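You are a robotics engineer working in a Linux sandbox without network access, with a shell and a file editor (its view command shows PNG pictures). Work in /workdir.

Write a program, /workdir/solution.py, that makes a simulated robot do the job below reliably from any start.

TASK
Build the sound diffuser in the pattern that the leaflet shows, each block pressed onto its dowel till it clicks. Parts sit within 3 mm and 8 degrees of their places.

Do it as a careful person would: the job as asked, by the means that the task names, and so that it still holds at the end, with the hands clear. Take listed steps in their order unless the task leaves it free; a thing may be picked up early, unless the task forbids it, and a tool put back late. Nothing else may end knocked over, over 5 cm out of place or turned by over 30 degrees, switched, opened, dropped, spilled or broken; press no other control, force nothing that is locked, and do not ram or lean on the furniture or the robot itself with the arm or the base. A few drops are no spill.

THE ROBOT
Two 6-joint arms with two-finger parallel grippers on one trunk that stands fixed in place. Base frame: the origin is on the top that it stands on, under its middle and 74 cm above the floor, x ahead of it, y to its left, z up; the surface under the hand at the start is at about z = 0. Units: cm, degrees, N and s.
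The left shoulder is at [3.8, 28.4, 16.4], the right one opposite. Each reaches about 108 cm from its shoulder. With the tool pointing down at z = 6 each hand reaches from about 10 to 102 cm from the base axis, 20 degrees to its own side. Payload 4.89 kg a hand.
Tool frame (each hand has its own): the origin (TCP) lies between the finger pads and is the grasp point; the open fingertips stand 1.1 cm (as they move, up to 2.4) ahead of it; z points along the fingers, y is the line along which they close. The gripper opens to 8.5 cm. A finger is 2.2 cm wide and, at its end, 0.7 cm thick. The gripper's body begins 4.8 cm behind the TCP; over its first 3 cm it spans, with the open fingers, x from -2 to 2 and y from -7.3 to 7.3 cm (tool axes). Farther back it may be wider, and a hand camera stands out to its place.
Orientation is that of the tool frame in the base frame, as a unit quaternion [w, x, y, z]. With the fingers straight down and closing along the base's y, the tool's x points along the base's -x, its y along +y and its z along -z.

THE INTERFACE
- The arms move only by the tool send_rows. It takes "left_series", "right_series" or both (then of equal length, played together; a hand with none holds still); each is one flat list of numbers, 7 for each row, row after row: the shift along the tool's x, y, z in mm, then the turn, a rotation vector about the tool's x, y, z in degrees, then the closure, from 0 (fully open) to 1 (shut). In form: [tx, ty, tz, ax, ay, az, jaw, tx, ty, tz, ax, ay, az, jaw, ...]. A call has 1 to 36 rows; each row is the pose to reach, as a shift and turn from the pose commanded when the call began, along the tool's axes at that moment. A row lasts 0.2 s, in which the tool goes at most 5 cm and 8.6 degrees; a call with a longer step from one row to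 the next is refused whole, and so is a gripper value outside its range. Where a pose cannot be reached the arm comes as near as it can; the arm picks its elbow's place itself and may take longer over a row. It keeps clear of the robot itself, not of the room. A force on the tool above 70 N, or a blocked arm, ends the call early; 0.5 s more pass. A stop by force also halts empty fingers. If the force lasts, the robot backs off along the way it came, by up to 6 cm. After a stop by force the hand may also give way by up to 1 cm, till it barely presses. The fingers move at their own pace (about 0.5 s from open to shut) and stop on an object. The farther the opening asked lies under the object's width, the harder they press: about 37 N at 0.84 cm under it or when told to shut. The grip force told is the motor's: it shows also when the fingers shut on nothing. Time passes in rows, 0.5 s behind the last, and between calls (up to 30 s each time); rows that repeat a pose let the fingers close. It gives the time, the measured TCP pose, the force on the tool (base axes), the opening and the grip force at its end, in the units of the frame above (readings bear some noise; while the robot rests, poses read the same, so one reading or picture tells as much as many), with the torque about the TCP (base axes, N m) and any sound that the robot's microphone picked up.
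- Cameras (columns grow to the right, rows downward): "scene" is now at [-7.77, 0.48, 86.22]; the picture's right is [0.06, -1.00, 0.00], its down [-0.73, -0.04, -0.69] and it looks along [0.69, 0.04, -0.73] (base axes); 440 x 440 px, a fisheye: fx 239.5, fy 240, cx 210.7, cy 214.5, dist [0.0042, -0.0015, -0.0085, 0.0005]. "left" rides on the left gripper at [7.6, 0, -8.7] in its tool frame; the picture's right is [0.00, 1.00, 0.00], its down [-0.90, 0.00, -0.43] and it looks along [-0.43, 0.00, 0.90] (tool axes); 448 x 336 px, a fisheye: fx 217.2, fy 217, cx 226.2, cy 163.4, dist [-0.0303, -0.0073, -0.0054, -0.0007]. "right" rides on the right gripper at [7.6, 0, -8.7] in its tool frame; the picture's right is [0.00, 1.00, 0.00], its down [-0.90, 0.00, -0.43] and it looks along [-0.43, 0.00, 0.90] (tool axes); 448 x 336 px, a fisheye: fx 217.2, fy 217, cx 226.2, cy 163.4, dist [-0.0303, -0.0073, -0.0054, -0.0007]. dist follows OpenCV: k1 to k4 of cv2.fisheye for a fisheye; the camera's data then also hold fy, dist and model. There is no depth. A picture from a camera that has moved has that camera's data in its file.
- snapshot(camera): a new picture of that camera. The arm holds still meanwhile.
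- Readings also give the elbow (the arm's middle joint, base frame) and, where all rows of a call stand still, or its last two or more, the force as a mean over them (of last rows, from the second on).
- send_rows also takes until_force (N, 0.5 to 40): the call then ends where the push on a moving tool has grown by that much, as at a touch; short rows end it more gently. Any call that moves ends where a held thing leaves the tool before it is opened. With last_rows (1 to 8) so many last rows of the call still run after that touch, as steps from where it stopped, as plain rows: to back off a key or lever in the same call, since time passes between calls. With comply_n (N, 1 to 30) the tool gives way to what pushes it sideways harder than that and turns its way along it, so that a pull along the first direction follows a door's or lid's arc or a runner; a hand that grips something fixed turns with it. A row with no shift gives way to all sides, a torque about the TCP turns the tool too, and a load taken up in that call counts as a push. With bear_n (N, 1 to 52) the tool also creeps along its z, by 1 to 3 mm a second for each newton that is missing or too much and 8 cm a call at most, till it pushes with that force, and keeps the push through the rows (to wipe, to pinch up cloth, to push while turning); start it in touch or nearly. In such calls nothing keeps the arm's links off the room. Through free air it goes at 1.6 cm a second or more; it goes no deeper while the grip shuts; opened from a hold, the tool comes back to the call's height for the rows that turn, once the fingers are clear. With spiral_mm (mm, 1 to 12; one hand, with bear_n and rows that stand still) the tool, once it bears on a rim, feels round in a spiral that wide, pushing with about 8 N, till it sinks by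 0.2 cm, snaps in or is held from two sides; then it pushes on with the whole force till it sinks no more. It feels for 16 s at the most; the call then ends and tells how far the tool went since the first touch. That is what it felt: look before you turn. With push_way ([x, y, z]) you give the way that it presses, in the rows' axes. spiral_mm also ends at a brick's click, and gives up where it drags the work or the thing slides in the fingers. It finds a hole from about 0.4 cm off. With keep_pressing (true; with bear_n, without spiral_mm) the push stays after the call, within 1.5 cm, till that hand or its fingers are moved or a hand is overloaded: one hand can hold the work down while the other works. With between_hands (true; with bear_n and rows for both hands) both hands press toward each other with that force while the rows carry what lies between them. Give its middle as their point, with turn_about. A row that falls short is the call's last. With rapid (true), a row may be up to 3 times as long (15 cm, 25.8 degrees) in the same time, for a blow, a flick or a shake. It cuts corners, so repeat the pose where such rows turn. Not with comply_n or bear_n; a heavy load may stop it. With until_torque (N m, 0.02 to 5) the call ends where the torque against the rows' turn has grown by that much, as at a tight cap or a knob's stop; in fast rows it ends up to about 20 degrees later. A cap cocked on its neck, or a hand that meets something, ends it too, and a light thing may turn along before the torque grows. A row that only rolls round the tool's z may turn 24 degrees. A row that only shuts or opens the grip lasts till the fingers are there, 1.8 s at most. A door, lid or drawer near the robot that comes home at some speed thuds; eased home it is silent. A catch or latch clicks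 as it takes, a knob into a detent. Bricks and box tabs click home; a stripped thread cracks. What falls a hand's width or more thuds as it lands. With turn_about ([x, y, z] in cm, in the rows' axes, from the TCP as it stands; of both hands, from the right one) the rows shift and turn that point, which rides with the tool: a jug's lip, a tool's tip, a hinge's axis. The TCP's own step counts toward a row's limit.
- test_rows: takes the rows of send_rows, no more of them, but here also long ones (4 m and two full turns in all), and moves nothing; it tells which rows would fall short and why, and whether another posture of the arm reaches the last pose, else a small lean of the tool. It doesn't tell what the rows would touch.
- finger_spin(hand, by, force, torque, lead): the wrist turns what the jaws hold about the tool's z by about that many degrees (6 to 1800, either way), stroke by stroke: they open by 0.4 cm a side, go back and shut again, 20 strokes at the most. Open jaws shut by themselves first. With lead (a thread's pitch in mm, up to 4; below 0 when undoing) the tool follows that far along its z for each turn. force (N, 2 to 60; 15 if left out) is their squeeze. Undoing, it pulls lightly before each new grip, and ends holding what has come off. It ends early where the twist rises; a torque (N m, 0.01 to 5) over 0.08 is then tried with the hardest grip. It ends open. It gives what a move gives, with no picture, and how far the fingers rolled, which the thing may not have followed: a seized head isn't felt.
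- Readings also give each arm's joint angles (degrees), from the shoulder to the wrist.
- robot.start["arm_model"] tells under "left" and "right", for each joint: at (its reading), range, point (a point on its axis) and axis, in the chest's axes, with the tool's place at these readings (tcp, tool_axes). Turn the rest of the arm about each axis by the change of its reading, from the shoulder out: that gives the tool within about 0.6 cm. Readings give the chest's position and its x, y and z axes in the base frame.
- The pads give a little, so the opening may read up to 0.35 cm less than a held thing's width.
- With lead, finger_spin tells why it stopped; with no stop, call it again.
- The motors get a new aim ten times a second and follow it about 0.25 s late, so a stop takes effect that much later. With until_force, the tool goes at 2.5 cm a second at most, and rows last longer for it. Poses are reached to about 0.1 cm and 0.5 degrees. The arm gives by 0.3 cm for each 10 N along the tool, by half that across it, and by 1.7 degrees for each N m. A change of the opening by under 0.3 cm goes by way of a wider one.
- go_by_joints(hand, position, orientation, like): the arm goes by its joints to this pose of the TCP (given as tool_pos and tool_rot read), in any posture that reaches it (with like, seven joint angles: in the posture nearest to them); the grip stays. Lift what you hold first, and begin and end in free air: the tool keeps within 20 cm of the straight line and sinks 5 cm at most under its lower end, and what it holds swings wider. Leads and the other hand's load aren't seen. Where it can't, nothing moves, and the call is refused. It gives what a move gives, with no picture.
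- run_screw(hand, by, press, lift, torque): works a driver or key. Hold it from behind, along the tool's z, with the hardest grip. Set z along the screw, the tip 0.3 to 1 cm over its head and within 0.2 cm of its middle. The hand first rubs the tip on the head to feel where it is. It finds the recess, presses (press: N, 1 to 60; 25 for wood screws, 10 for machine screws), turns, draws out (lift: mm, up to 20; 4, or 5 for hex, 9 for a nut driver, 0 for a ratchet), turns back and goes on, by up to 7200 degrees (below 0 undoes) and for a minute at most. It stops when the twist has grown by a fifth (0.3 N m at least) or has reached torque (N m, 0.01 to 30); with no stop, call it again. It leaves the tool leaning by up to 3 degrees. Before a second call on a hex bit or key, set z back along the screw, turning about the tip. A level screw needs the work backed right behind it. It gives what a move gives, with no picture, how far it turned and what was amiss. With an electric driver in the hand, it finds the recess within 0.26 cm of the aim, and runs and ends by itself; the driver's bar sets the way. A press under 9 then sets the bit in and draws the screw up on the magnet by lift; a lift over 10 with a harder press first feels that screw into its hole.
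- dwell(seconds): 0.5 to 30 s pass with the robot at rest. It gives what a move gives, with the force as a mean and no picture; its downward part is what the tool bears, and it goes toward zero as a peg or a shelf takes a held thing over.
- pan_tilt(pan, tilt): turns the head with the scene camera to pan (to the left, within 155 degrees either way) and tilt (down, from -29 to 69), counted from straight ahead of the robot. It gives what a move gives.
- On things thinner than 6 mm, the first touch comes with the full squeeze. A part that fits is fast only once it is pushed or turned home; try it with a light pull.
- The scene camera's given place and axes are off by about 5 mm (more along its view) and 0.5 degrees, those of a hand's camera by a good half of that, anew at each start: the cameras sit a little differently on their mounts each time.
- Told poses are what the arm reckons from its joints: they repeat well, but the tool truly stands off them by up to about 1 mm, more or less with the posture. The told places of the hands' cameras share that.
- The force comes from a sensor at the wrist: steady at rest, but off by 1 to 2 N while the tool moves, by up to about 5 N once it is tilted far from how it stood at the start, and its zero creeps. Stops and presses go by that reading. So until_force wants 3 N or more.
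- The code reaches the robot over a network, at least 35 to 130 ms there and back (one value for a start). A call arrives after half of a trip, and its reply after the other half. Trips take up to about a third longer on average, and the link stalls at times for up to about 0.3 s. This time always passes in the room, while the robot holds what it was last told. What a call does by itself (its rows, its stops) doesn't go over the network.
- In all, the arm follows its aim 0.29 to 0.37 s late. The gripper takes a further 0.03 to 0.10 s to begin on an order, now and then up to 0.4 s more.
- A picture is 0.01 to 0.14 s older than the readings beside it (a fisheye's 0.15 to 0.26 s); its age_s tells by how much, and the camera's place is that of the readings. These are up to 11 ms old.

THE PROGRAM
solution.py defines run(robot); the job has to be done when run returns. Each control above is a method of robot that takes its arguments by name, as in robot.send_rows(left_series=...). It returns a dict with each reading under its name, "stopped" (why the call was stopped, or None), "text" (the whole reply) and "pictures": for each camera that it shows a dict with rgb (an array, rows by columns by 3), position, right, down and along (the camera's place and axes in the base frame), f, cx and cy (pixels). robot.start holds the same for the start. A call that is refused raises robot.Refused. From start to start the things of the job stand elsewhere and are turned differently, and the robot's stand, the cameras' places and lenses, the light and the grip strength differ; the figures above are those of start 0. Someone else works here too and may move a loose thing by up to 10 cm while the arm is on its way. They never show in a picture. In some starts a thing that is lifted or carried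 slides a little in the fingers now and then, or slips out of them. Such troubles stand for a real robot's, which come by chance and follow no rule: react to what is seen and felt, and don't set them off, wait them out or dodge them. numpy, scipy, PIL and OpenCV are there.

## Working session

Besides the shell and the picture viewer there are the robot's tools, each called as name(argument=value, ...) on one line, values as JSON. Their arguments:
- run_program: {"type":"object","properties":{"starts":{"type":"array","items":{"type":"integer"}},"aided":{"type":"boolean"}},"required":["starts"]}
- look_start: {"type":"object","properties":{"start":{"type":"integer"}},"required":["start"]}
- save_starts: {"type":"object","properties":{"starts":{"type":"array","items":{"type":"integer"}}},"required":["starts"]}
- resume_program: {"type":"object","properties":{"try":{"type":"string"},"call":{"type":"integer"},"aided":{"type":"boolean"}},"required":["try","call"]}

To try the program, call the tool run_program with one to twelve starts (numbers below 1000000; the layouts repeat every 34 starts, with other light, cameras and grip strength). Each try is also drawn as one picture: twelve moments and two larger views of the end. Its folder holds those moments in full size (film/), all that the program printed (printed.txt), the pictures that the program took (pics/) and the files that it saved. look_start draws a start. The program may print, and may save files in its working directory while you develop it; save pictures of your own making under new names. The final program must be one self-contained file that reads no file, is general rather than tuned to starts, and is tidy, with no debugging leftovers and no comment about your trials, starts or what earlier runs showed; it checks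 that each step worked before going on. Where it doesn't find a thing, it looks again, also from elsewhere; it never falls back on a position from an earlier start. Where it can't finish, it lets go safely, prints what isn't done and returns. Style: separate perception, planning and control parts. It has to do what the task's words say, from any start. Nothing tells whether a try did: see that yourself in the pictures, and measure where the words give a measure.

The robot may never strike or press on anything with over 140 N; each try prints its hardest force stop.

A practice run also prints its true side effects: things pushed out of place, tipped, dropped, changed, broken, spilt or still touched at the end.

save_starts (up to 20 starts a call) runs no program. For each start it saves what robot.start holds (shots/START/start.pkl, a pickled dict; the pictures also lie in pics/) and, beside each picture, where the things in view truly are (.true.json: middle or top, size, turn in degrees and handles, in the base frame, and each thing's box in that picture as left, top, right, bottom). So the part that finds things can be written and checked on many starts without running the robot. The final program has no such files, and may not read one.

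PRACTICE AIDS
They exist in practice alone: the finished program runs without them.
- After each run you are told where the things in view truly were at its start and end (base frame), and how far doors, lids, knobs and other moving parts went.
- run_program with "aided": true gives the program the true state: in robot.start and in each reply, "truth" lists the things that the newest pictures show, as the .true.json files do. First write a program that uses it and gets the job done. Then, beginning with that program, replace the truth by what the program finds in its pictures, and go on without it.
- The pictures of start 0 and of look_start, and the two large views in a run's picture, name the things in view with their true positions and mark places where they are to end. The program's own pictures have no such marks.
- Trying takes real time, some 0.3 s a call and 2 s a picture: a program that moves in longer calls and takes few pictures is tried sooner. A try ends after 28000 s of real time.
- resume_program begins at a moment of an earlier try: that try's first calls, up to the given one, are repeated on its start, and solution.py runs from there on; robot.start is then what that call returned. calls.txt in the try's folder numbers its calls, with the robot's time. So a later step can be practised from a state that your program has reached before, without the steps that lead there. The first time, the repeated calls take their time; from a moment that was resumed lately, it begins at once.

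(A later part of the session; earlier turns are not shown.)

```bash
cd /workdir && cat parts/p4a_views.py
```

```text
# ======================================================================================
# Perception: pictures, colours and edges
# ======================================================================================
def soft(x, width):
    """A soft test for x > 0."""
    return 0.5 + 0.5 * np.tanh(x / (2 * width))


def tones(rgb):
    """Log ratios green / red and blue / green, and log brightness; shade changes only the last."""
    log = np.log(rgb + 4)
    return log[..., 1] - log[..., 0], log[..., 2] - log[..., 1], np.log(rgb.mean(-1) + 4)


LOOKS = {  # how much a pixel looks like each material, from its tones relative to those of the desk
    "cream": lambda u, v, l: soft(u - 0.35 * v + 0.08 * l - 0.025, 0.012) * soft(0.19 - np.abs(v + 0.04), 0.025) * soft(l + 0.6, 0.1),
    "orange": lambda u, v, l: soft(-u - 0.35 * v - 0.36, 0.04) * soft(-v - 0.05, 0.04) * soft(-u - 0.17, 0.03),
    "blue": lambda u, v, l: soft(u - 0.23, 0.04) * soft(v - 0.33, 0.05) * soft(0.3 - l, 0.1),
    "black": lambda u, v, l: soft(v + 0.5 * u - 0.25 * l - 0.33, 0.035) * soft(0.62 - u - v, 0.05) * soft(-0.25 - l, 0.1),
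    "desk": lambda u, v, l: soft(0.05 - np.abs(u - 0.3 * v), 0.01) * soft(0.14 - np.abs(v), 0.03) * soft(l + 1, 0.1),
    "board": lambda u, v, l: soft(0.3 * v - u - 0.045, 0.012) * soft(u + 0.2, 0.02) * soft(0.14 - np.abs(v), 0.03),
    "paper": lambda u, v, l: soft(v - 0.14, 0.025) * soft(0.45 - v, 0.03) * soft(l + 0.55, 0.12),
    "brass": lambda u, v, l: soft(u - v - 0.25, 0.05) * soft(u + 0.22, 0.04),
}


class Lens:
    """What is learnt about one camera: how it sits on its mount, and the desk's hue in its pictures."""

    def __init__(self):
        self.error = np.zeros(6)  # shift (cm) and turn (radians), in the camera's axes
        self.hue = (-0.19, -0.34)

    def learn_hue(self, views):
        if not views:
            return
        spots = grid(np.arange(8, 70, 1.5), np.arange(-50, 50, 1.5), [0])
        u, v, _ = tones(np.concatenate([view.sample(view.smooth, spots)[view.sees(spots)] for view in views]))
        wood = (u > -0.42) & (u < -0.03) & (v > -0.55) & (v < -0.15)
        desk = wood & (np.abs(u - np.percentile(u[wood], 68)) < 0.03)
        self.hue = (float(np.median(u[desk])), float(np.median(v[desk])))


class View:
    """One fisheye picture, with the places where the robot itself is in the way."""

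    def __init__(self, picture, lens, robot_spheres):
        self.lens = lens
        self.rgb = np.asarray(picture["rgb"], np.float32)
        self.smooth = cv2.GaussianBlur(self.rgb, (0, 0), 0.8)
        self._position = np.array(picture["position"], float)
        self._axes = np.array([picture["right"], picture["down"], picture["along"]], float)
        self._focal = np.array([picture["f"], picture.get("fy", picture["f"])])
        self._middle = np.array([picture["cx"], picture["cy"]])
        self._dist = np.array(picture["dist"], float)
        self._mounted, self._looks = (None,), {}
        self.clear = self._clear_pixels(robot_spheres)

    def _mount(self):
        error = self.lens.error
        if self._mounted[0] is not error:
            axes = Rotation.from_rotvec(error[3:]).as_matrix().T @ self._axes
            self._mounted = error, self._position + error[:3] @ self._axes, axes
        return self._mounted

    @property
    def eye(self):
        return self._mount()[1]

    @property
    def axes(self):
        return self._mount()[2]

    def project(self, points):
        q = (points - self.eye) @ self.axes.T
        radius = np.hypot(q[..., 0], q[..., 1]) + 1e-9
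        angle = np.arctan2(radius, q[..., 2])
        a, k = np.minimum(angle, 1.4) ** 2, self._dist
        bent = angle * (1 + a * (k[0] + a * (k[1] + a * (k[2] + a * k[3]))))
        return q[..., :2] * (bent / radius)[..., None] * self._focal + self._middle

    def _clear_pixels(self, spheres):
        """1 where the picture shows the room, 0 on the robot and outside the lens circle."""
        clear = np.zeros(self.rgb.shape[:2], np.uint8)
        cv2.circle(clear, tuple(int(c) for c in self._middle), int(0.96 * self._focal[0]), 1, -1)
        clear[[0, 1, -2, -1]], clear[:, [0, 1, -2, -1]] = 0, 0
        offsets = spheres[:, :3] - self.eye
        distance = np.linalg.norm(offsets, axis=1)
        ahead = (distance > 1.3 * spheres[:, 3]) & (offsets @ self.axes[2] > 0.1 * distance)
        sizes = 1.1 * self._focal[0] * np.arcsin(spheres[ahead, 3] / distance[ahead]) + 2
        for pixel, size in zip(self.project(spheres[ahead, :3]), sizes):
            cv2.circle(clear, tuple(int(c) for c in pixel), int(size), 0, -1)
        return clear

    @staticmethod
    def lookup(image, pixels, how=cv2.INTER_LINEAR):
        flat = pixels.reshape(-1, 2).astype(np.float32)
        padded = np.concatenate([flat, np.zeros((1024 - len(flat) % 1024, 2), np.float32)]).reshape(-1, 1024, 2)
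        values = cv2.remap(image, padded, None, how).reshape((-1,) + image.shape[2:])
        return values[:len(flat)].reshape(pixels.shape[:-1] + image.shape[2:])

    def sample(self, image, points):
        return self.lookup(image, self.project(points))

    def sees(self, points, screens=(), pixels=None):
        pixels = self.project(points) if pixels is None else pixels
        seen = self.lookup(self.clear, pixels, cv2.INTER_NEAREST) > 0
        for box in screens:
            seen &= ~box.hides(self.eye, points, 0.15)
        return seen

    def relative_tones(self):
        u, v, l = tones(self.smooth)
        u, v = u - self.lens.hue[0], v - self.lens.hue[1]
        wood = (self.clear > 0) & (u > -0.2) & (u < 0.05) & (np.abs(v) < 0.12)
        level = np.percentile((l - 3 * np.minimum(u, 0))[wood], 55) if wood.sum() > 2000 else 4.9
        return u, v, l - np.float32(level)

    def _brighter_than_around(self, blur, window):
        green = self.rgb[..., 1]
        around = cv2.medianBlur(green.astype(np.uint8), int(window) | 1)
        return np.log(cv2.GaussianBlur(green, (0, 0), blur) + 10) - np.log(around + np.float32(10))

    def looks(self, material):
        """Picture of how much each pixel looks like a material, from 0 to 1."""
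        key = material, self.lens.hue
        if key not in self._looks:
            if material == "dowel":
                likeness = np.clip(self._brighter_than_around(1.2, 15) / 0.35, 0, 1)
            else:
                likeness = LOOKS[material](*self.relative_tones())
            if material == "cream":
                glare = soft(self.smooth[..., 0] - 248, 2) * soft(self.smooth[..., 1] - 228, 4)
                window = np.clip(2.8 * WIDTH * self._focal[0] / max(self.eye[2] - 3, 1), 21, 201)
                likeness = np.maximum(likeness, glare) * (0.45 + 0.55 * soft(self._brighter_than_around(1.2, window) - 0.08, 0.02))
            self._looks[key] = likeness.astype(np.float32)
        return self._looks[key]


def agreement(views, material, points, screens=(), doubt=0.5):
    """How much points look like a material, as a mean over the views that see them; and in how many views."""
    total, count = np.zeros(points.shape[:-1]), np.zeros(points.shape[:-1])
    for view in views:
        pixels = view.project(points)
        rays = unit(points - view.eye)
        weight = view.sees(points, screens, pixels) * np.clip(-2.5 * rays[..., 2] - 0.9, 0.05, 1)
        total += weight * view.lookup(view.looks(material), pixels)
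        count += weight
    return total / (count + doubt), count


def best_views(views, point, screens, most):
    """The nearest views that show a point."""
    around = point + 1.5 * CORNERS
    seeing = [view for view in views if view.sees(around, screens).mean() > 0.4]
    return sorted(seeing, key=lambda view: np.linalg.norm(view.eye - point))[:most]


def screens_between(screens, eye, centre, radius):
    """Those of the screens that stand near the line of sight."""
    line = eye + np.linspace(0, 1, 24)[:, None] * (centre - eye)
    return [box for box in screens if box.distance(line).min() < radius]


@dataclass
class Outline:
    """Points on the edges of a rigid thing, each with the normals of the two faces that meet there."""
    points: np.ndarray
    first: np.ndarray
    second: np.ndarray

    @staticmethod
    def of_box(box, spacing, top_only=False):
        rows = []
        for along in range(2 if top_only else 3):
            a, b = (1 - along, 2) if along < 2 else (0, 1)
            n = max(2, int(round(2 * box.half[along] / spacing)))
            for s, t, share in grid([-1, 1], [1] if top_only else [-1, 1], (np.arange(n) + 0.5) / n):
                first, second = s * np.eye(3)[a], t * np.eye(3)[b]
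                rows.append(((first + second + 0.9 * (2 * share - 1) * np.eye(3)[along]) * box.half, first, second))
        points, first, second = (np.array(column) for column in zip(*rows))
        return Outline(apply(box.T, points), first @ box.T[:3, :3].T, second @ box.T[:3, :3].T)

    @staticmethod
    def of_dowel(cell):
        out = compass(12)
        return Outline((*PITCH * cell_offset(cell), DOWEL_EDGE) + DOWEL_RADIUS * out, out, np.tile(Z, (len(out), 1)))

    def sight(self, T, eye):
        """Points, lines of sight, the way across each edge, and the two face normals, for one pose or many."""
        back = np.swapaxes(T[..., :3, :3], -1, -2)
        points, first, second = self.points @ back + T[..., None, :3, 3], self.first @ back, self.second @ back
        rays = unit(points - eye)
        facing = -(rays * first).sum(-1), -(rays * second).sum(-1)
        across = unit(facing[0][..., None] * second - facing[1][..., None] * first)
        return points, across, (first, second), facing


@functools.lru_cache(maxsize=None)
def block_outline(colour, spacing):
    return Outline.of_box(Box(np.eye(4), block_size(colour)), spacing)


def counted_faces(colour, normals, facing):
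    """Faces that show their colour: the pale blocks differ from the desk only where lit from above."""
    return [(f > 0) & ((n[..., 2] > 0.7) | (colour != "cream")) for n, f in zip(normals, facing)]


def silhouette_score(views, colour, poses, screens):
    """For each pose, by how much more the inside of a block's outline has its colour than the outside."""
    outline = block_outline(colour, 2.3)
    total, count = np.zeros(len(poses)), np.zeros(len(poses))
    for view in views:
        points, across, normals, facing = outline.sight(poses, view.eye)
        first, second = counted_faces(colour, normals, facing)
        which, edge = np.nonzero(first ^ second)
        points, outward = points[which, edge], across[which, edge] * np.where(first[which, edge], 0.55, -0.55)[:, None]
        near = screens_between(screens, view.eye, poses[0, :3, 3], 7)
        seen = view.sees(points, near)
        looks = view.looks(colour)
        step = view.sample(looks, points - outward) - 0.8 * view.sample(looks, points + outward)
        total += np.bincount(which, seen * step, len(poses))
        count += np.bincount(which, seen, len(poses))
    return total / (count + 3)


def match_edges(view, outline, T, reach, screens, colour):
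    """Looks across each visible edge for the step in the picture; gives points, ways across, offsets and trust."""
    points, across, normals, facing = outline.sight(T, view.eye)
    most, least = np.maximum(*facing), np.minimum(*facing)
    rim = least < 0
    usable = (most > 0.12) & (rim | (least > 0.2))
    if colour == "dowel":
        usable &= facing[0] < 0.15
    usable[usable] = view.sees(points[usable], screens)
    points, rim = points[usable], rim[usable]
    across = across[usable] * np.where(facing[0] > facing[1], 1, -1)[usable, None]
    pixel = np.linalg.norm(points - view.eye, axis=1) / 217
    if not len(points):
        return points, across, pixel, pixel, pixel
    n = int(np.ceil(2 * max(reach / pixel.mean(), 1.5))) + 4
    steps = np.arange(-n, n + 1) / 2
    pixels = view.project(points[:, None] + (steps * pixel[:, None])[..., None] * across[:, None])
    rgb = view.lookup(view.smooth, pixels)
    mean = ndimage.uniform_filter1d(rgb, 9, axis=1) + 12
    change = (rgb[:, 3:] - rgb[:, :-3]) / (mean[:, 3:] + mean[:, :-3]) * 2
    light = change.mean(-1)
    plain = np.linalg.norm(rgb[:, 3:] - rgb[:, :-3], axis=-1)
    strength = np.sqrt(light ** 2 + 3 * ((change - light[..., None]) ** 2).sum(-1))
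    middles = (steps[3:] + steps[:-3]) / 2
    merit = strength / (strength + 0.12) * np.exp(-0.5 * (middles / (0.4 * n)) ** 2)
    if colour == "dowel":
        merit *= light < 0
    elif colour in ("orange", "blue", "black"):
        looks = view.lookup(view.looks(colour), pixels)
        inner = ndimage.shift(looks, (0, 3), order=0, mode="nearest")[:, :-3]
        outer = ndimage.shift(looks, (0, -3), order=0, mode="nearest")[:, 3:]
        merit *= 0.25 + inner * np.where(rim[:, None], 1 - 0.7 * outer, outer)
    peak = np.zeros_like(plain, bool)
    peak[:, 1:-1] = (plain[:, 1:-1] >= plain[:, :-2]) & (plain[:, 1:-1] > plain[:, 2:])
    best = np.clip((merit * peak).argmax(1), 1, len(middles) - 2)
    rows = np.arange(len(points))
    before, at, after = (plain[rows, best + k] for k in (-1, 0, 1))
    fine = np.clip(0.5 * (after - before) / np.maximum(2 * at - before - after, 1e-6), -1, 1)
    offset = (middles[best] + fine / 2) * pixel
    found = (merit * peak)[rows, best] > 0
    return points, across, offset, found * soft(strength[rows, best] - 0.045, 0.012) * soft(at - 4, 1), pixel


@dataclass
class Fit:
    T: np.ndarray
    support: float  # share of the visible edge points that lie on an edge in the pictures
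    count: int


def fit_pose(views, parts, T, freedom, reaches, screens=(), calibrate=False):
    """Moves a model till its edges lie on those in the pictures.

    parts lists (outline, colour); freedom says how far the pose may stray along (cm) and about (degrees) its own
    axes; screens is a list of boxes or gives one for a pose. With calibrate, the cameras' mounts are fitted too.
    """
    lenses = list({id(view.lens): view.lens for view in views}.values()) if calibrate else []
    spread = np.concatenate([freedom[:3], np.radians(freedom[3:])] + [[0.3] * 3 + [0.006] * 3] * len(lenses))
    start, support, count = T, 0.0, 0
    radius = max(np.linalg.norm(outline.points, axis=1).max() for outline, _ in parts) + 1
    for reach in reaches:
        boxes = screens(T) if callable(screens) else screens
        rows = []
        for view in views:
            near = screens_between(boxes, view.eye, T[:3, 3], radius)
            for outline, colour in parts:
                points, across, offset, trust, pixel = match_edges(view, outline, T, reach, near, colour)
                J = np.zeros((len(points), len(spread)))
                J[:, :3], J[:, 3:6] = across @ T[:3, :3], np.cross(points - T[:3, 3], across) @ T[:3, :3]
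                if calibrate:
                    k = 6 + 6 * lenses.index(view.lens)
                    J[:, k:k + 3], J[:, k + 3:k + 6] = -across @ view.axes.T, -np.cross(points - view.eye, across) @ view.axes.T
                rows.append(np.column_stack([J, offset, trust, pixel]))
        rows = np.concatenate(rows) if rows else np.zeros((0, 1))
        if len(rows) < 6:
            return Fit(T, 0.0, len(rows))
        J, (offset, trust, pixel) = rows[:, :-3], rows[:, -3:].T
        D = inverse(start) @ T
        strayed = np.concatenate([D[:3, 3], np.radians(rotvec(D[:3, :3]))] + [lens.error for lens in lenses])
        step = np.zeros(len(spread))
        for scale in (0.6, 0.35, 0.2, 0.2):
            misfit = (offset - J @ step) / np.maximum(scale * reach, 0.6 * pixel)
            weight = trust / (1 + misfit ** 2) / (0.04 + 0.8 * pixel) ** 2
            step = np.linalg.solve(J.T @ (weight[:, None] * J) + np.diag(spread ** -2.0),
                                   J.T @ (weight * offset) - strayed / spread ** 2)
        T = T @ pose(Rotation.from_rotvec(step[3:6]).as_matrix(), step[:3])
        for k, lens in enumerate(lenses):
            lens.error = lens.error + step[6 + 6 * k:12 + 6 * k]
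        support, count = float(np.mean(trust * (np.abs(offset - J @ step) < 0.05 + 0.7 * pixel))), len(rows)
    return Fit(T, support, count)
```

```bash
cd /workdir && cat parts/p4b_finders.py
```

```text
# ======================================================================================
# Perception: finding the things
# ======================================================================================
FLAT = (30, 30, 1e-3, 1e-3, 1e-3, 30)  # freedom of a thing that stands flat on the desk
LOOSE = (3, 3, 2, 25, 25, 25)


def plane(xs, ys, z):
    return grid(xs, ys, [z]).reshape(len(xs), len(ys), 3)


def frame_parts(world):
    parts = [(Outline.of_box(Box(pose(p=(0, 0, RIM_TOP / 2)), FRAME_SIZE), 1.2, top_only=True), None)]
    for colour in COLOURS:
        boxes = [Box(seat(cell, c), block_size(c)) for cell, c in world.placed.items() if c == colour]
        if boxes:
            parts.append((join([Outline.of_box(box, 0.7, top_only=True) for box in boxes]), colour))
    free = [Outline.of_dowel(cell) for cell in CELLS if cell not in world.placed]
    return parts + ([(join(free), "dowel")] if free else [])


def join(outlines):
    return Outline(*(np.concatenate([getattr(o, name) for o in outlines]) for name in ("points", "first", "second")))


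class Shrunk(Box):
    """A box that doesn't hide its own edges."""

    def hides(self, eye, points, grow=0.0):
        return super().hides(eye, points + 0.35 * unit(eye - points), -0.03)


def fit_frame(views, world, T, reaches, others=(), calibrate=False):
    def screens(frame):
        return [Shrunk(box.T, 2 * box.half) for box in world.placed_boxes(frame)] + world.loose + list(others)

    return fit_pose(views, frame_parts(world), T, FLAT, reaches, screens, calibrate)


def track_frame(view, world, others=()):
    """The frame's pose from one picture, or None where it isn't about where it was."""
    fit = fit_frame([view], world, world.frame, (0.6, 0.45, 0.3, 0.2, 0.15), others)
    rivals = [fit_frame([view], world, fit.T @ pose(p=PITCH * way), (0.15,), others).support for way in compass(4)]
    return fit.T if fit.count > 40 and fit.support > max(0.5, *rivals) and gap(fit.T, world.frame)[0] < 1.5 else None


def search_frame(views, world, xs=(5, 62), ys=(-42, 42)):
    """Finds the frame by its dowels and the blocks that already sit on it."""
    step = 0.3
    xs, ys = np.arange(xs[0] - 10, xs[1] + 10, step), np.arange(ys[0] - 10, ys[1] + 10, step)
    maps = {None: ndimage.gaussian_filter(ndimage.maximum_filter(
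        agreement(views, "dowel", plane(xs, ys, DOWEL_EDGE))[0], 2), 0.7)}
    maps[None] -= ndimage.uniform_filter(maps[None], 9)
    for colour in set(world.placed.values()):
        top = agreement(views, colour, plane(xs, ys, PLATE_TOP + HEIGHTS[colour]))[0]
        maps[colour] = ndimage.uniform_filter(top, 15) - 0.5 * ndimage.uniform_filter(top, 25)
    border, found = int(10 / step), []
    for yaw in np.arange(0, 360 if world.placed else 180, 2.0):
        score = 0
        for cell in CELLS:
            i, j = border + np.round(turn(Z, yaw)[:2, :2] @ cell_offset(cell) * PITCH / step).astype(int)
            score = score + maps[world.placed.get(cell)][i:i + len(xs) - 2 * border, j:j + len(ys) - 2 * border]
        i, j = np.unravel_index(score.argmax(), score.shape)
        found.append((score[i, j], xs[border + i], ys[border + j], yaw))
    T = flat_pose(*max(found)[1:])
    near = best_views(views, T[:3, 3] + 3 * Z, [], 8)
    fit = fit_frame(near, world, T, (0.6, 0.5, 0.4, 0.3))
    if not world.placed and hanger_lead(views, fit.T, world.loose) < 0:
        fit.T = fit.T @ flat_pose(0, 0, 180)
    return fit


def hanger_lead(views, frame, screens):
    """By how much more the frame's +y side shows the brass hanger than its other side."""
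    spots = apply(HANGER.T, grid([-1.7, -1, 1, 1.7], [-0.7, 0, 0.7], [0.5]))
    sides = [agreement(views, "brass", apply(frame @ flat_pose(0, 0, yaw), spots), screens)[0].mean() for yaw in (0, 180)]
    return sides[0] - sides[1]


def sheet_pose(x, y, yaw):
    return flat_pose(x, y, yaw - 90) @ pose(turn(X, SHEET_SLOPE))


def search_sheet(views):
    """Finds the leaflet: white within its margins, dark at the chart, and no paper round it."""
    width, length = SHEET_SIZE
    side, rising = width / 2, np.linspace(1, length - 1, 8)
    white = np.concatenate([grid([-side + 0.8, side - 0.8], rising, [0]), grid(np.linspace(-19, 19, 9), [0.7, 13.6], [0])])
    dark = np.concatenate([grid([-side - 1.2, side + 1.2], rising[:4], [0]), grid(np.linspace(-19, 19, 9), [-1.2], [0]),
                           grid(CHART_AT[0] + np.array([-4, 0, 4]), CHART_AT[1] + np.array([-3, 0, 3]), [0])])
    best = np.array([55.0, 0.0, 0.0])
    for steps, counts in (((1.5, 1.5, 5), (10, 26, 3)), ((0.4, 0.4, 1), (4, 4, 4))):
        trials = best + grid(*[step * np.arange(-n, n + 1) for step, n in zip(steps, counts)])
        poses = np.array([sheet_pose(0, 0, yaw) for yaw in np.unique(trials[:, 2])])
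        turned = poses[np.unique(trials[:, 2], return_inverse=True)[1], :3, :3]
        points = np.concatenate([white, dark]) @ np.swapaxes(turned, 1, 2) + (trials * (1, 1, 0))[:, None]
        paper = agreement(views, "paper", points)[0]
        score = paper[:, :len(white)].mean(1) - paper[:, len(white):].mean(1)
        best = trials[score.argmax()]
    return sheet_pose(*best) if score.max() > 0.3 else None


def read_chart(view, sheet, screens):
    """The pattern from the leaflet's view from above, or None where this picture leaves a doubt."""
    middles = np.array([(*CHART_PITCH * cell_offset(cell), 0) for cell in CELLS])
    half = CHART_PITCH * np.array([2, 1.5]) + 0.6
    border = np.concatenate([grid(np.linspace(-0.9, 0.9, 8) * half[0], [-half[1], half[1]], [0]),
                             grid([-half[0], half[0]], np.linspace(-0.9, 0.9, 6) * half[1], [0])])
    outward = 0.4 * np.sign(border) * np.isclose(np.abs(border), (*half, 1))
    places = grid(CHART_AT[0] + np.arange(-1.6, 1.7, 0.15), CHART_AT[1] + np.arange(-1.6, 1.7, 0.15), [0])[:, None]

    def colours(points):
        return view.sample(view.smooth, apply(sheet, points))

    contrast = tones(colours(places + border + outward))[2] - tones(colours(places + border - outward))[2]
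    place = places[np.minimum(contrast, 1).mean(1).argmax()]
    patches = place + middles[:, None] + grid([-0.5, 0, 0.5], [-0.5, 0, 0.5], [0])
    if np.minimum(contrast, 1).mean(1).max() < 0.6 or view.sees(apply(sheet, patches), screens).mean(1).min() < 1:
        return None
    paper = np.median(colours(place + border + 1.5 * outward), 0)
    u, v, l = (a - b for a, b in zip(tones(np.median(colours(patches), 1)), tones(paper)))
    names = np.where(u < -0.3, "orange", np.where(u + v > 0.3, "blue", np.where(l > np.median(l[np.abs(u) < 0.15]), "cream", "black")))
    if any((names == colour).sum() != EACH for colour in COLOURS) or l[names == "cream"].min() < l[names == "black"].max() + 0.2:
        return None
    hanger = grid([-0.8, 0.8], half[1] + np.array([0.5, 1.1]), [0])
    upper, lower = (tones(colours(place + way * hanger))[1].mean() for way in (1, -1))
    return dict(zip(CELLS, (str(name) for name in (names if upper < lower else names[::-1]))))


def search_desk(views):
    """y of the desk's right and left edges."""
    ys = np.arange(-90, 90, 0.5)
    points = plane(np.arange(10, 70, 1.5), ys, 0)
    wood = np.median(agreement(views, "desk", points, doubt=0.05)[0] + agreement(views, "board", points, doubt=0.05)[0], 0)
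    inside = np.clip(wood, 0, 0.7) - 0.35
    span = int(DESK_WIDTH / 0.5)
    first = int(np.convolve(inside, np.ones(span), "valid").argmax())
    return ys[first], ys[first] + DESK_WIDTH


def search_boards(views, world):
    xs, ys = np.arange(0, 75, 0.5), np.arange(-75, 75, 0.5)
    points = plane(xs, ys, BOARD_SIZE[2])
    evidence = agreement(views, "board", points)[0] - agreement(views, "desk", points)[0]
    evidence[(world.frame_boxes()[0].distance(points) < 0.5) | (points[..., 1] < world.desk[0])] = -0.5
    local, boards = plane(np.arange(-24, 24.1, 0.5), np.arange(-24, 24.1, 0.5), 0), []
    for _ in range(2):
        found = []
        for yaw in np.arange(-90, 90, 3.0):
            kernel = Box(flat_pose(0, 0, yaw), (*BOARD_SIZE[:2], 9)).distance(local) < 0
            score = cv2.filter2D(evidence, -1, kernel / kernel.sum(), borderType=cv2.BORDER_CONSTANT)
            i, j = np.unravel_index(score.argmax(), score.shape)
            found.append((score[i, j], xs[i], ys[j], yaw))
        if max(found)[0] > 0.15:
            boards.append(Box(flat_pose(*max(found)[1:], BOARD_SIZE[2] / 2), BOARD_SIZE))
            evidence[boards[-1].distance(points) < 1] = -0.5
    return boards


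@functools.lru_cache(maxsize=None)
def resting_turns(colour):
    """Ways in which a block may stand, lie or lean."""
    turns = [turn(Z, yaw) for yaw in range(0, 90, 10)]
    turns += [turn(Z, way) @ turn(X, 18) @ turn(Z, yaw) for way in range(0, 360, 45) for yaw in range(0, 90, 22)]
    turns += [turn(Z, yaw) @ turn(X, pitch) @ turn(Z, roll) for yaw in range(0, 180, 12)
              for pitch, roll in ((90, 0), (90, 18), (90, -18), (74, 0), (106, 0), (56, 0), (124, 0))]
    return np.array(turns)


def settled(block, world):
    """A fitted pose made level, and set on the desk or a board, where it nearly is so."""
    R = block.T[:3, :3]
    up = R[:, np.abs(R[2]).argmax()]
    up = up * np.sign(up[2])
    if angle_between(up, Z) > 3.5:
        return block.T
    T = pose(turn_onto(up, Z) @ R, block.centre)
    lowest = Box(T, 2 * block.half).corners()[:, 2].min()
    on_board = any(board.distance(block.centre * (1, 1, 0)) < 0.5 for board in world.boards)
    floor = BOARD_SIZE[2] if on_board else 0.0
    return shifted(T, (floor - lowest) * Z) if abs(floor - lowest) < 0.45 else T


def steadiness(colour, T, supports):
    """1 for a pose in which a block is borne on all sides, less where it would hover or fall over."""
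    outline = apply(T, block_outline(colour, 1.1).points)
    gaps = np.min([outline[:, 2]] + [box.distance(outline) for box in supports], axis=0)
    borne = (outline[gaps < 0.55] - T[:3, 3]) @ compass(8).T
    return 1.0 if borne.max(0, initial=-9).min() > -0.3 and gaps.min() > -0.7 else 0.72


def block_fill(views, colour, T, screens):
    """Share of a block's visible faces that has its colour, and how much of them is seen."""
    normals = np.repeat(np.concatenate([np.eye(3), -np.eye(3)]), 8, axis=0)
    spots = np.where(normals != 0, normals, np.tile(0.6 * CORNERS, (6, 1))) * np.array(block_size(colour)) / 2
    points, normals = apply(T, spots), normals @ T[:3, :3].T
    total, seen, whole = 0.0, 1e-3, 1e-2
    for view in views:
        facing = -(unit(points - view.eye) * normals).sum(-1)
        weight = counted_faces(colour, [normals], [facing - 0.2])[0] * facing
        whole += weight.sum()
        weight = weight * view.sees(points, screens)
        total, seen = total + weight @ view.sample(view.looks(colour), points), seen + weight.sum()
    return total / seen, seen / whole


def fit_block(views, colour, T, screens, reaches=(1.0, 0.7, 0.5, 0.35, 0.25), spacing=1.1):
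    fit = fit_pose(views, [(block_outline(colour, spacing), colour)], T, LOOSE, reaches, screens)
    fit.support *= min(1.0, block_fill(views, colour, fit.T, screens)[0] / 0.6) * min(1.0, fit.count / 16)
    if colour == "cream":
        fit.support *= np.clip(silhouette_score(views, colour, fit.T[None], screens)[0] / 0.3, 0, 1)
    return fit


def likeliest(fits, colour, supports):
    return max(fits, key=lambda fit: fit.support * steadiness(colour, fit.T, supports))


def refit_block(views, colour, T, screens, supports):
    """Fits a block from a pose that is nearly right; the squat ones may rest on another face than was thought."""
    turns = [np.eye(3)] + ([turn(X, 90), turn(Y, 90)] if abs(HEIGHTS[colour] - WIDTH) < 2 else [])
    fits = [fit_block(views, colour, T @ pose(R), screens, (0.8, 0.6, 0.4, 0.3, 0.25), 0.7) for R in turns]
    fits[0].support += 0.02
    return likeliest(fits, colour, supports)


def locate_block(views, colour, point, screens, supports):
    """The best pose for a block of this colour round a point."""
    turns = resting_turns(colour)
    rise = np.abs(turns[:, 2]) @ (np.array(block_size(colour)) / 2)
    floor = max(0.0, point[2] - 3.6)
    poses = np.tile(np.eye(4), (len(turns), 1, 1))
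    poses[:, :3, :3], poses[:, :2, 3], poses[:, 2, 3] = turns, point[:2], rise + floor + 0.4
    for step, keep in ((1.3, 40), (0.6, 14), (0.3, 6)):
        moves = np.concatenate([grid([-step, 0, step], [-step, 0, step], [0]), grid([0], [0], [-0.5, 0.6])])
        trials = np.repeat(poses[:, None], len(moves), 1)
        trials[..., :3, 3] += moves
        scores = silhouette_score(views[:5], colour, trials.reshape(-1, 4, 4), screens).reshape(len(poses), -1)
        order = np.argsort(-scores.max(1))[:keep]
        poses = trials[order, scores.argmax(1)[order]]
        if scores.max() < 0.12:
            return Fit(poses[0], 0.0, 0)
    if colour == "cream":
        upright = [flat_pose(*xy, yaw, floor + 2) for xy in (poses[0, :2, 3], point[:2]) for yaw in (0, 30, 60)]
        poses = np.concatenate([poses[:4], upright])
    fit = likeliest([fit_block(views, colour, T, screens) for T in poses], colour, supports)
    return refit_block(views, colour, fit.T, screens, supports) if fit.support > 0.2 else fit


def could_rest(block, world, others):
    """Whether a block may truly be there: on the desk or on something, and inside nothing."""
    things = others + world.screens() + world.frame_boxes() + world.leaflet_boxes()[1:]
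    core, lowest = apply(block.T, 0.5 * CORNERS * block.half), block.corners()[:, 2].min()
    outline = apply(block.T, block_outline(block.colour, 1.1).points)
    borne = lowest < BOARD_SIZE[2] + 0.9 or any(box.distance(outline).min() < 0.7 for box in things)
    return (borne and lowest > -0.9 and world.on_desk(block.centre, -0.5)
            and all(box.distance(core).min() > 0 for box in things))


def colour_peaks(views, world, colour, region):
    """Places where the views agree on a block's colour, best first."""
    xs, ys = (np.arange(*span, 0.75) for span in region)
    layers = [(xs, ys, 3.5)]
    if world.frame is not None:
        over_frame = [axis[np.abs(axis - middle) < 15] for axis, middle in zip((xs, ys), world.frame[:2, 3])]
        tallest = max((HEIGHTS[placed] for placed in world.placed.values()), default=1.2)
        layers += [(*over_frame, z) for z in np.arange(6, tallest + 6, 2.5) if min(map(len, over_frame))]
    peaks = []
    for layer in layers:
        points = plane(*layer)
        filled = agreement(views, colour, points, world.leaflet_boxes()[:1])[0]
        score = ndimage.uniform_filter(filled, 4) - (0.7 * ndimage.uniform_filter(filled, 14) if colour == "cream" else 0)
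        score = ndimage.gaussian_filter(score, 1.2) * world.on_desk(points, 0.5)
        for box in world.screens() + world.leaflet_boxes()[1:]:
            score[box.distance(points) < 0.8] = 0
        high = (score == ndimage.maximum_filter(score, 5)) & (score > (0.1 if colour == "cream" else 0.3))
        peaks += [(value - 0.01 * point[2], *point) for value, point in zip(score[high], points[high])]
    return [np.array(peak[1:]) for peak in sorted(peaks, reverse=True)]


def search_blocks(views, world, colour, fixtures, region=((3, 80), (-76, 76))):
    """Blocks of one colour besides those that the world knows, best first; fixtures are the robot's fixed spheres."""
    def clear_of_robot(point):
        return (np.linalg.norm(fixtures[:, :3] - point, axis=1) > fixtures[:, 3] + 1.5).all()

    found = []
    for point in list(filter(clear_of_robot, colour_peaks(views, world, colour, region)))[:9]:
        screens = world.screens() + found
        near = best_views(views, point, screens, 7)
        if near and all(block.distance(point) > 0.8 for block in found):
            supports = screens + world.boards + world.frame_boxes()
            fit = locate_block(near, colour, point, screens, supports)
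            block = Block(colour, fit.T, fit.support * steadiness(colour, fit.T, supports) * min(1, 0.4 + 0.3 * len(near)), near)
            if fit.support > 0.42 and clear_of_robot(block.centre) and could_rest(block, world, found):
                block.T = settled(block, world)
                if block.T[2, 2] < 0:
                    block.turn_ends()
                found.append(block)
    return sorted(found, key=lambda block: -block.support)


def seems_gone(view, block, screens):
    """Whether a picture shows the block's place well, but not the block."""
    fill, seen = block_fill([view], block.colour, block.T, screens)
    if seen < 0.7 or np.linalg.norm(view.eye - block.centre) > 36 or angle_between(view.eye - block.centre, Z) > 50:
        return False
    fit = fit_block([view], block.colour, block.T, screens, (0.7, 0.5, 0.3))
    return fill < 0.2 or (fit.count >= 16 and (fit.support < 0.3 or gap(fit.T, block.T)[0] > 1.3))


def hole_contrast(view, block, end, screens):
    """By how much the middle of an end face (+1 or -1) is darker than the ring round it; None if not seen well."""
    face = block.T @ pose(p=(0, 0, end * block.half[2]))
    ring = compass(12)
    middles = grid(np.arange(-0.3, 0.31, 0.1), np.arange(-0.3, 0.31, 0.1), [0])[:, None]
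    to_eye = view.eye - face[:3, 3]
    if (angle_between(to_eye, end * face[:3, 2]) > 58 or np.linalg.norm(to_eye) > 27
            or not view.sees(apply(face, ring), screens).all()):
        return None
    light = np.log(view.smooth.mean(-1) + 4)
    inner, outer = (view.sample(light, apply(face, middles + radius * ring)) for radius in (0.22, 0.85))
    return float((np.percentile(outer, 20, axis=1) - inner.mean(1)).max())


def fit_held(view, colour, T):
    """Fits the block in the fingers, where it can only slide along the pads or swing about the line between them."""
    def fit_from(start, reaches):
        return fit_pose([view], [(block_outline(colour, 0.35), colour)], start, (0.6, 0.06, 0.6, 0.6, 6, 0.6), reaches)

    best = fit_from(T, (0.35, 0.25, 0.15, 0.1))
    if best.support < 0.6:
        for x, z, pitch in grid([-0.7, 0, 0.7], [-1.2, -0.4, 0.4], [-14, 0, 14]):
            fit = fit_from(T @ pose(turn(Y, pitch), (x, 0, z)), (0.8, 0.6, 0.4, 0.25, 0.15, 0.1))
            if fit.support > best.support + 0.08 and fit.count > 0.5 * best.count:
                best = fit
    return best
```

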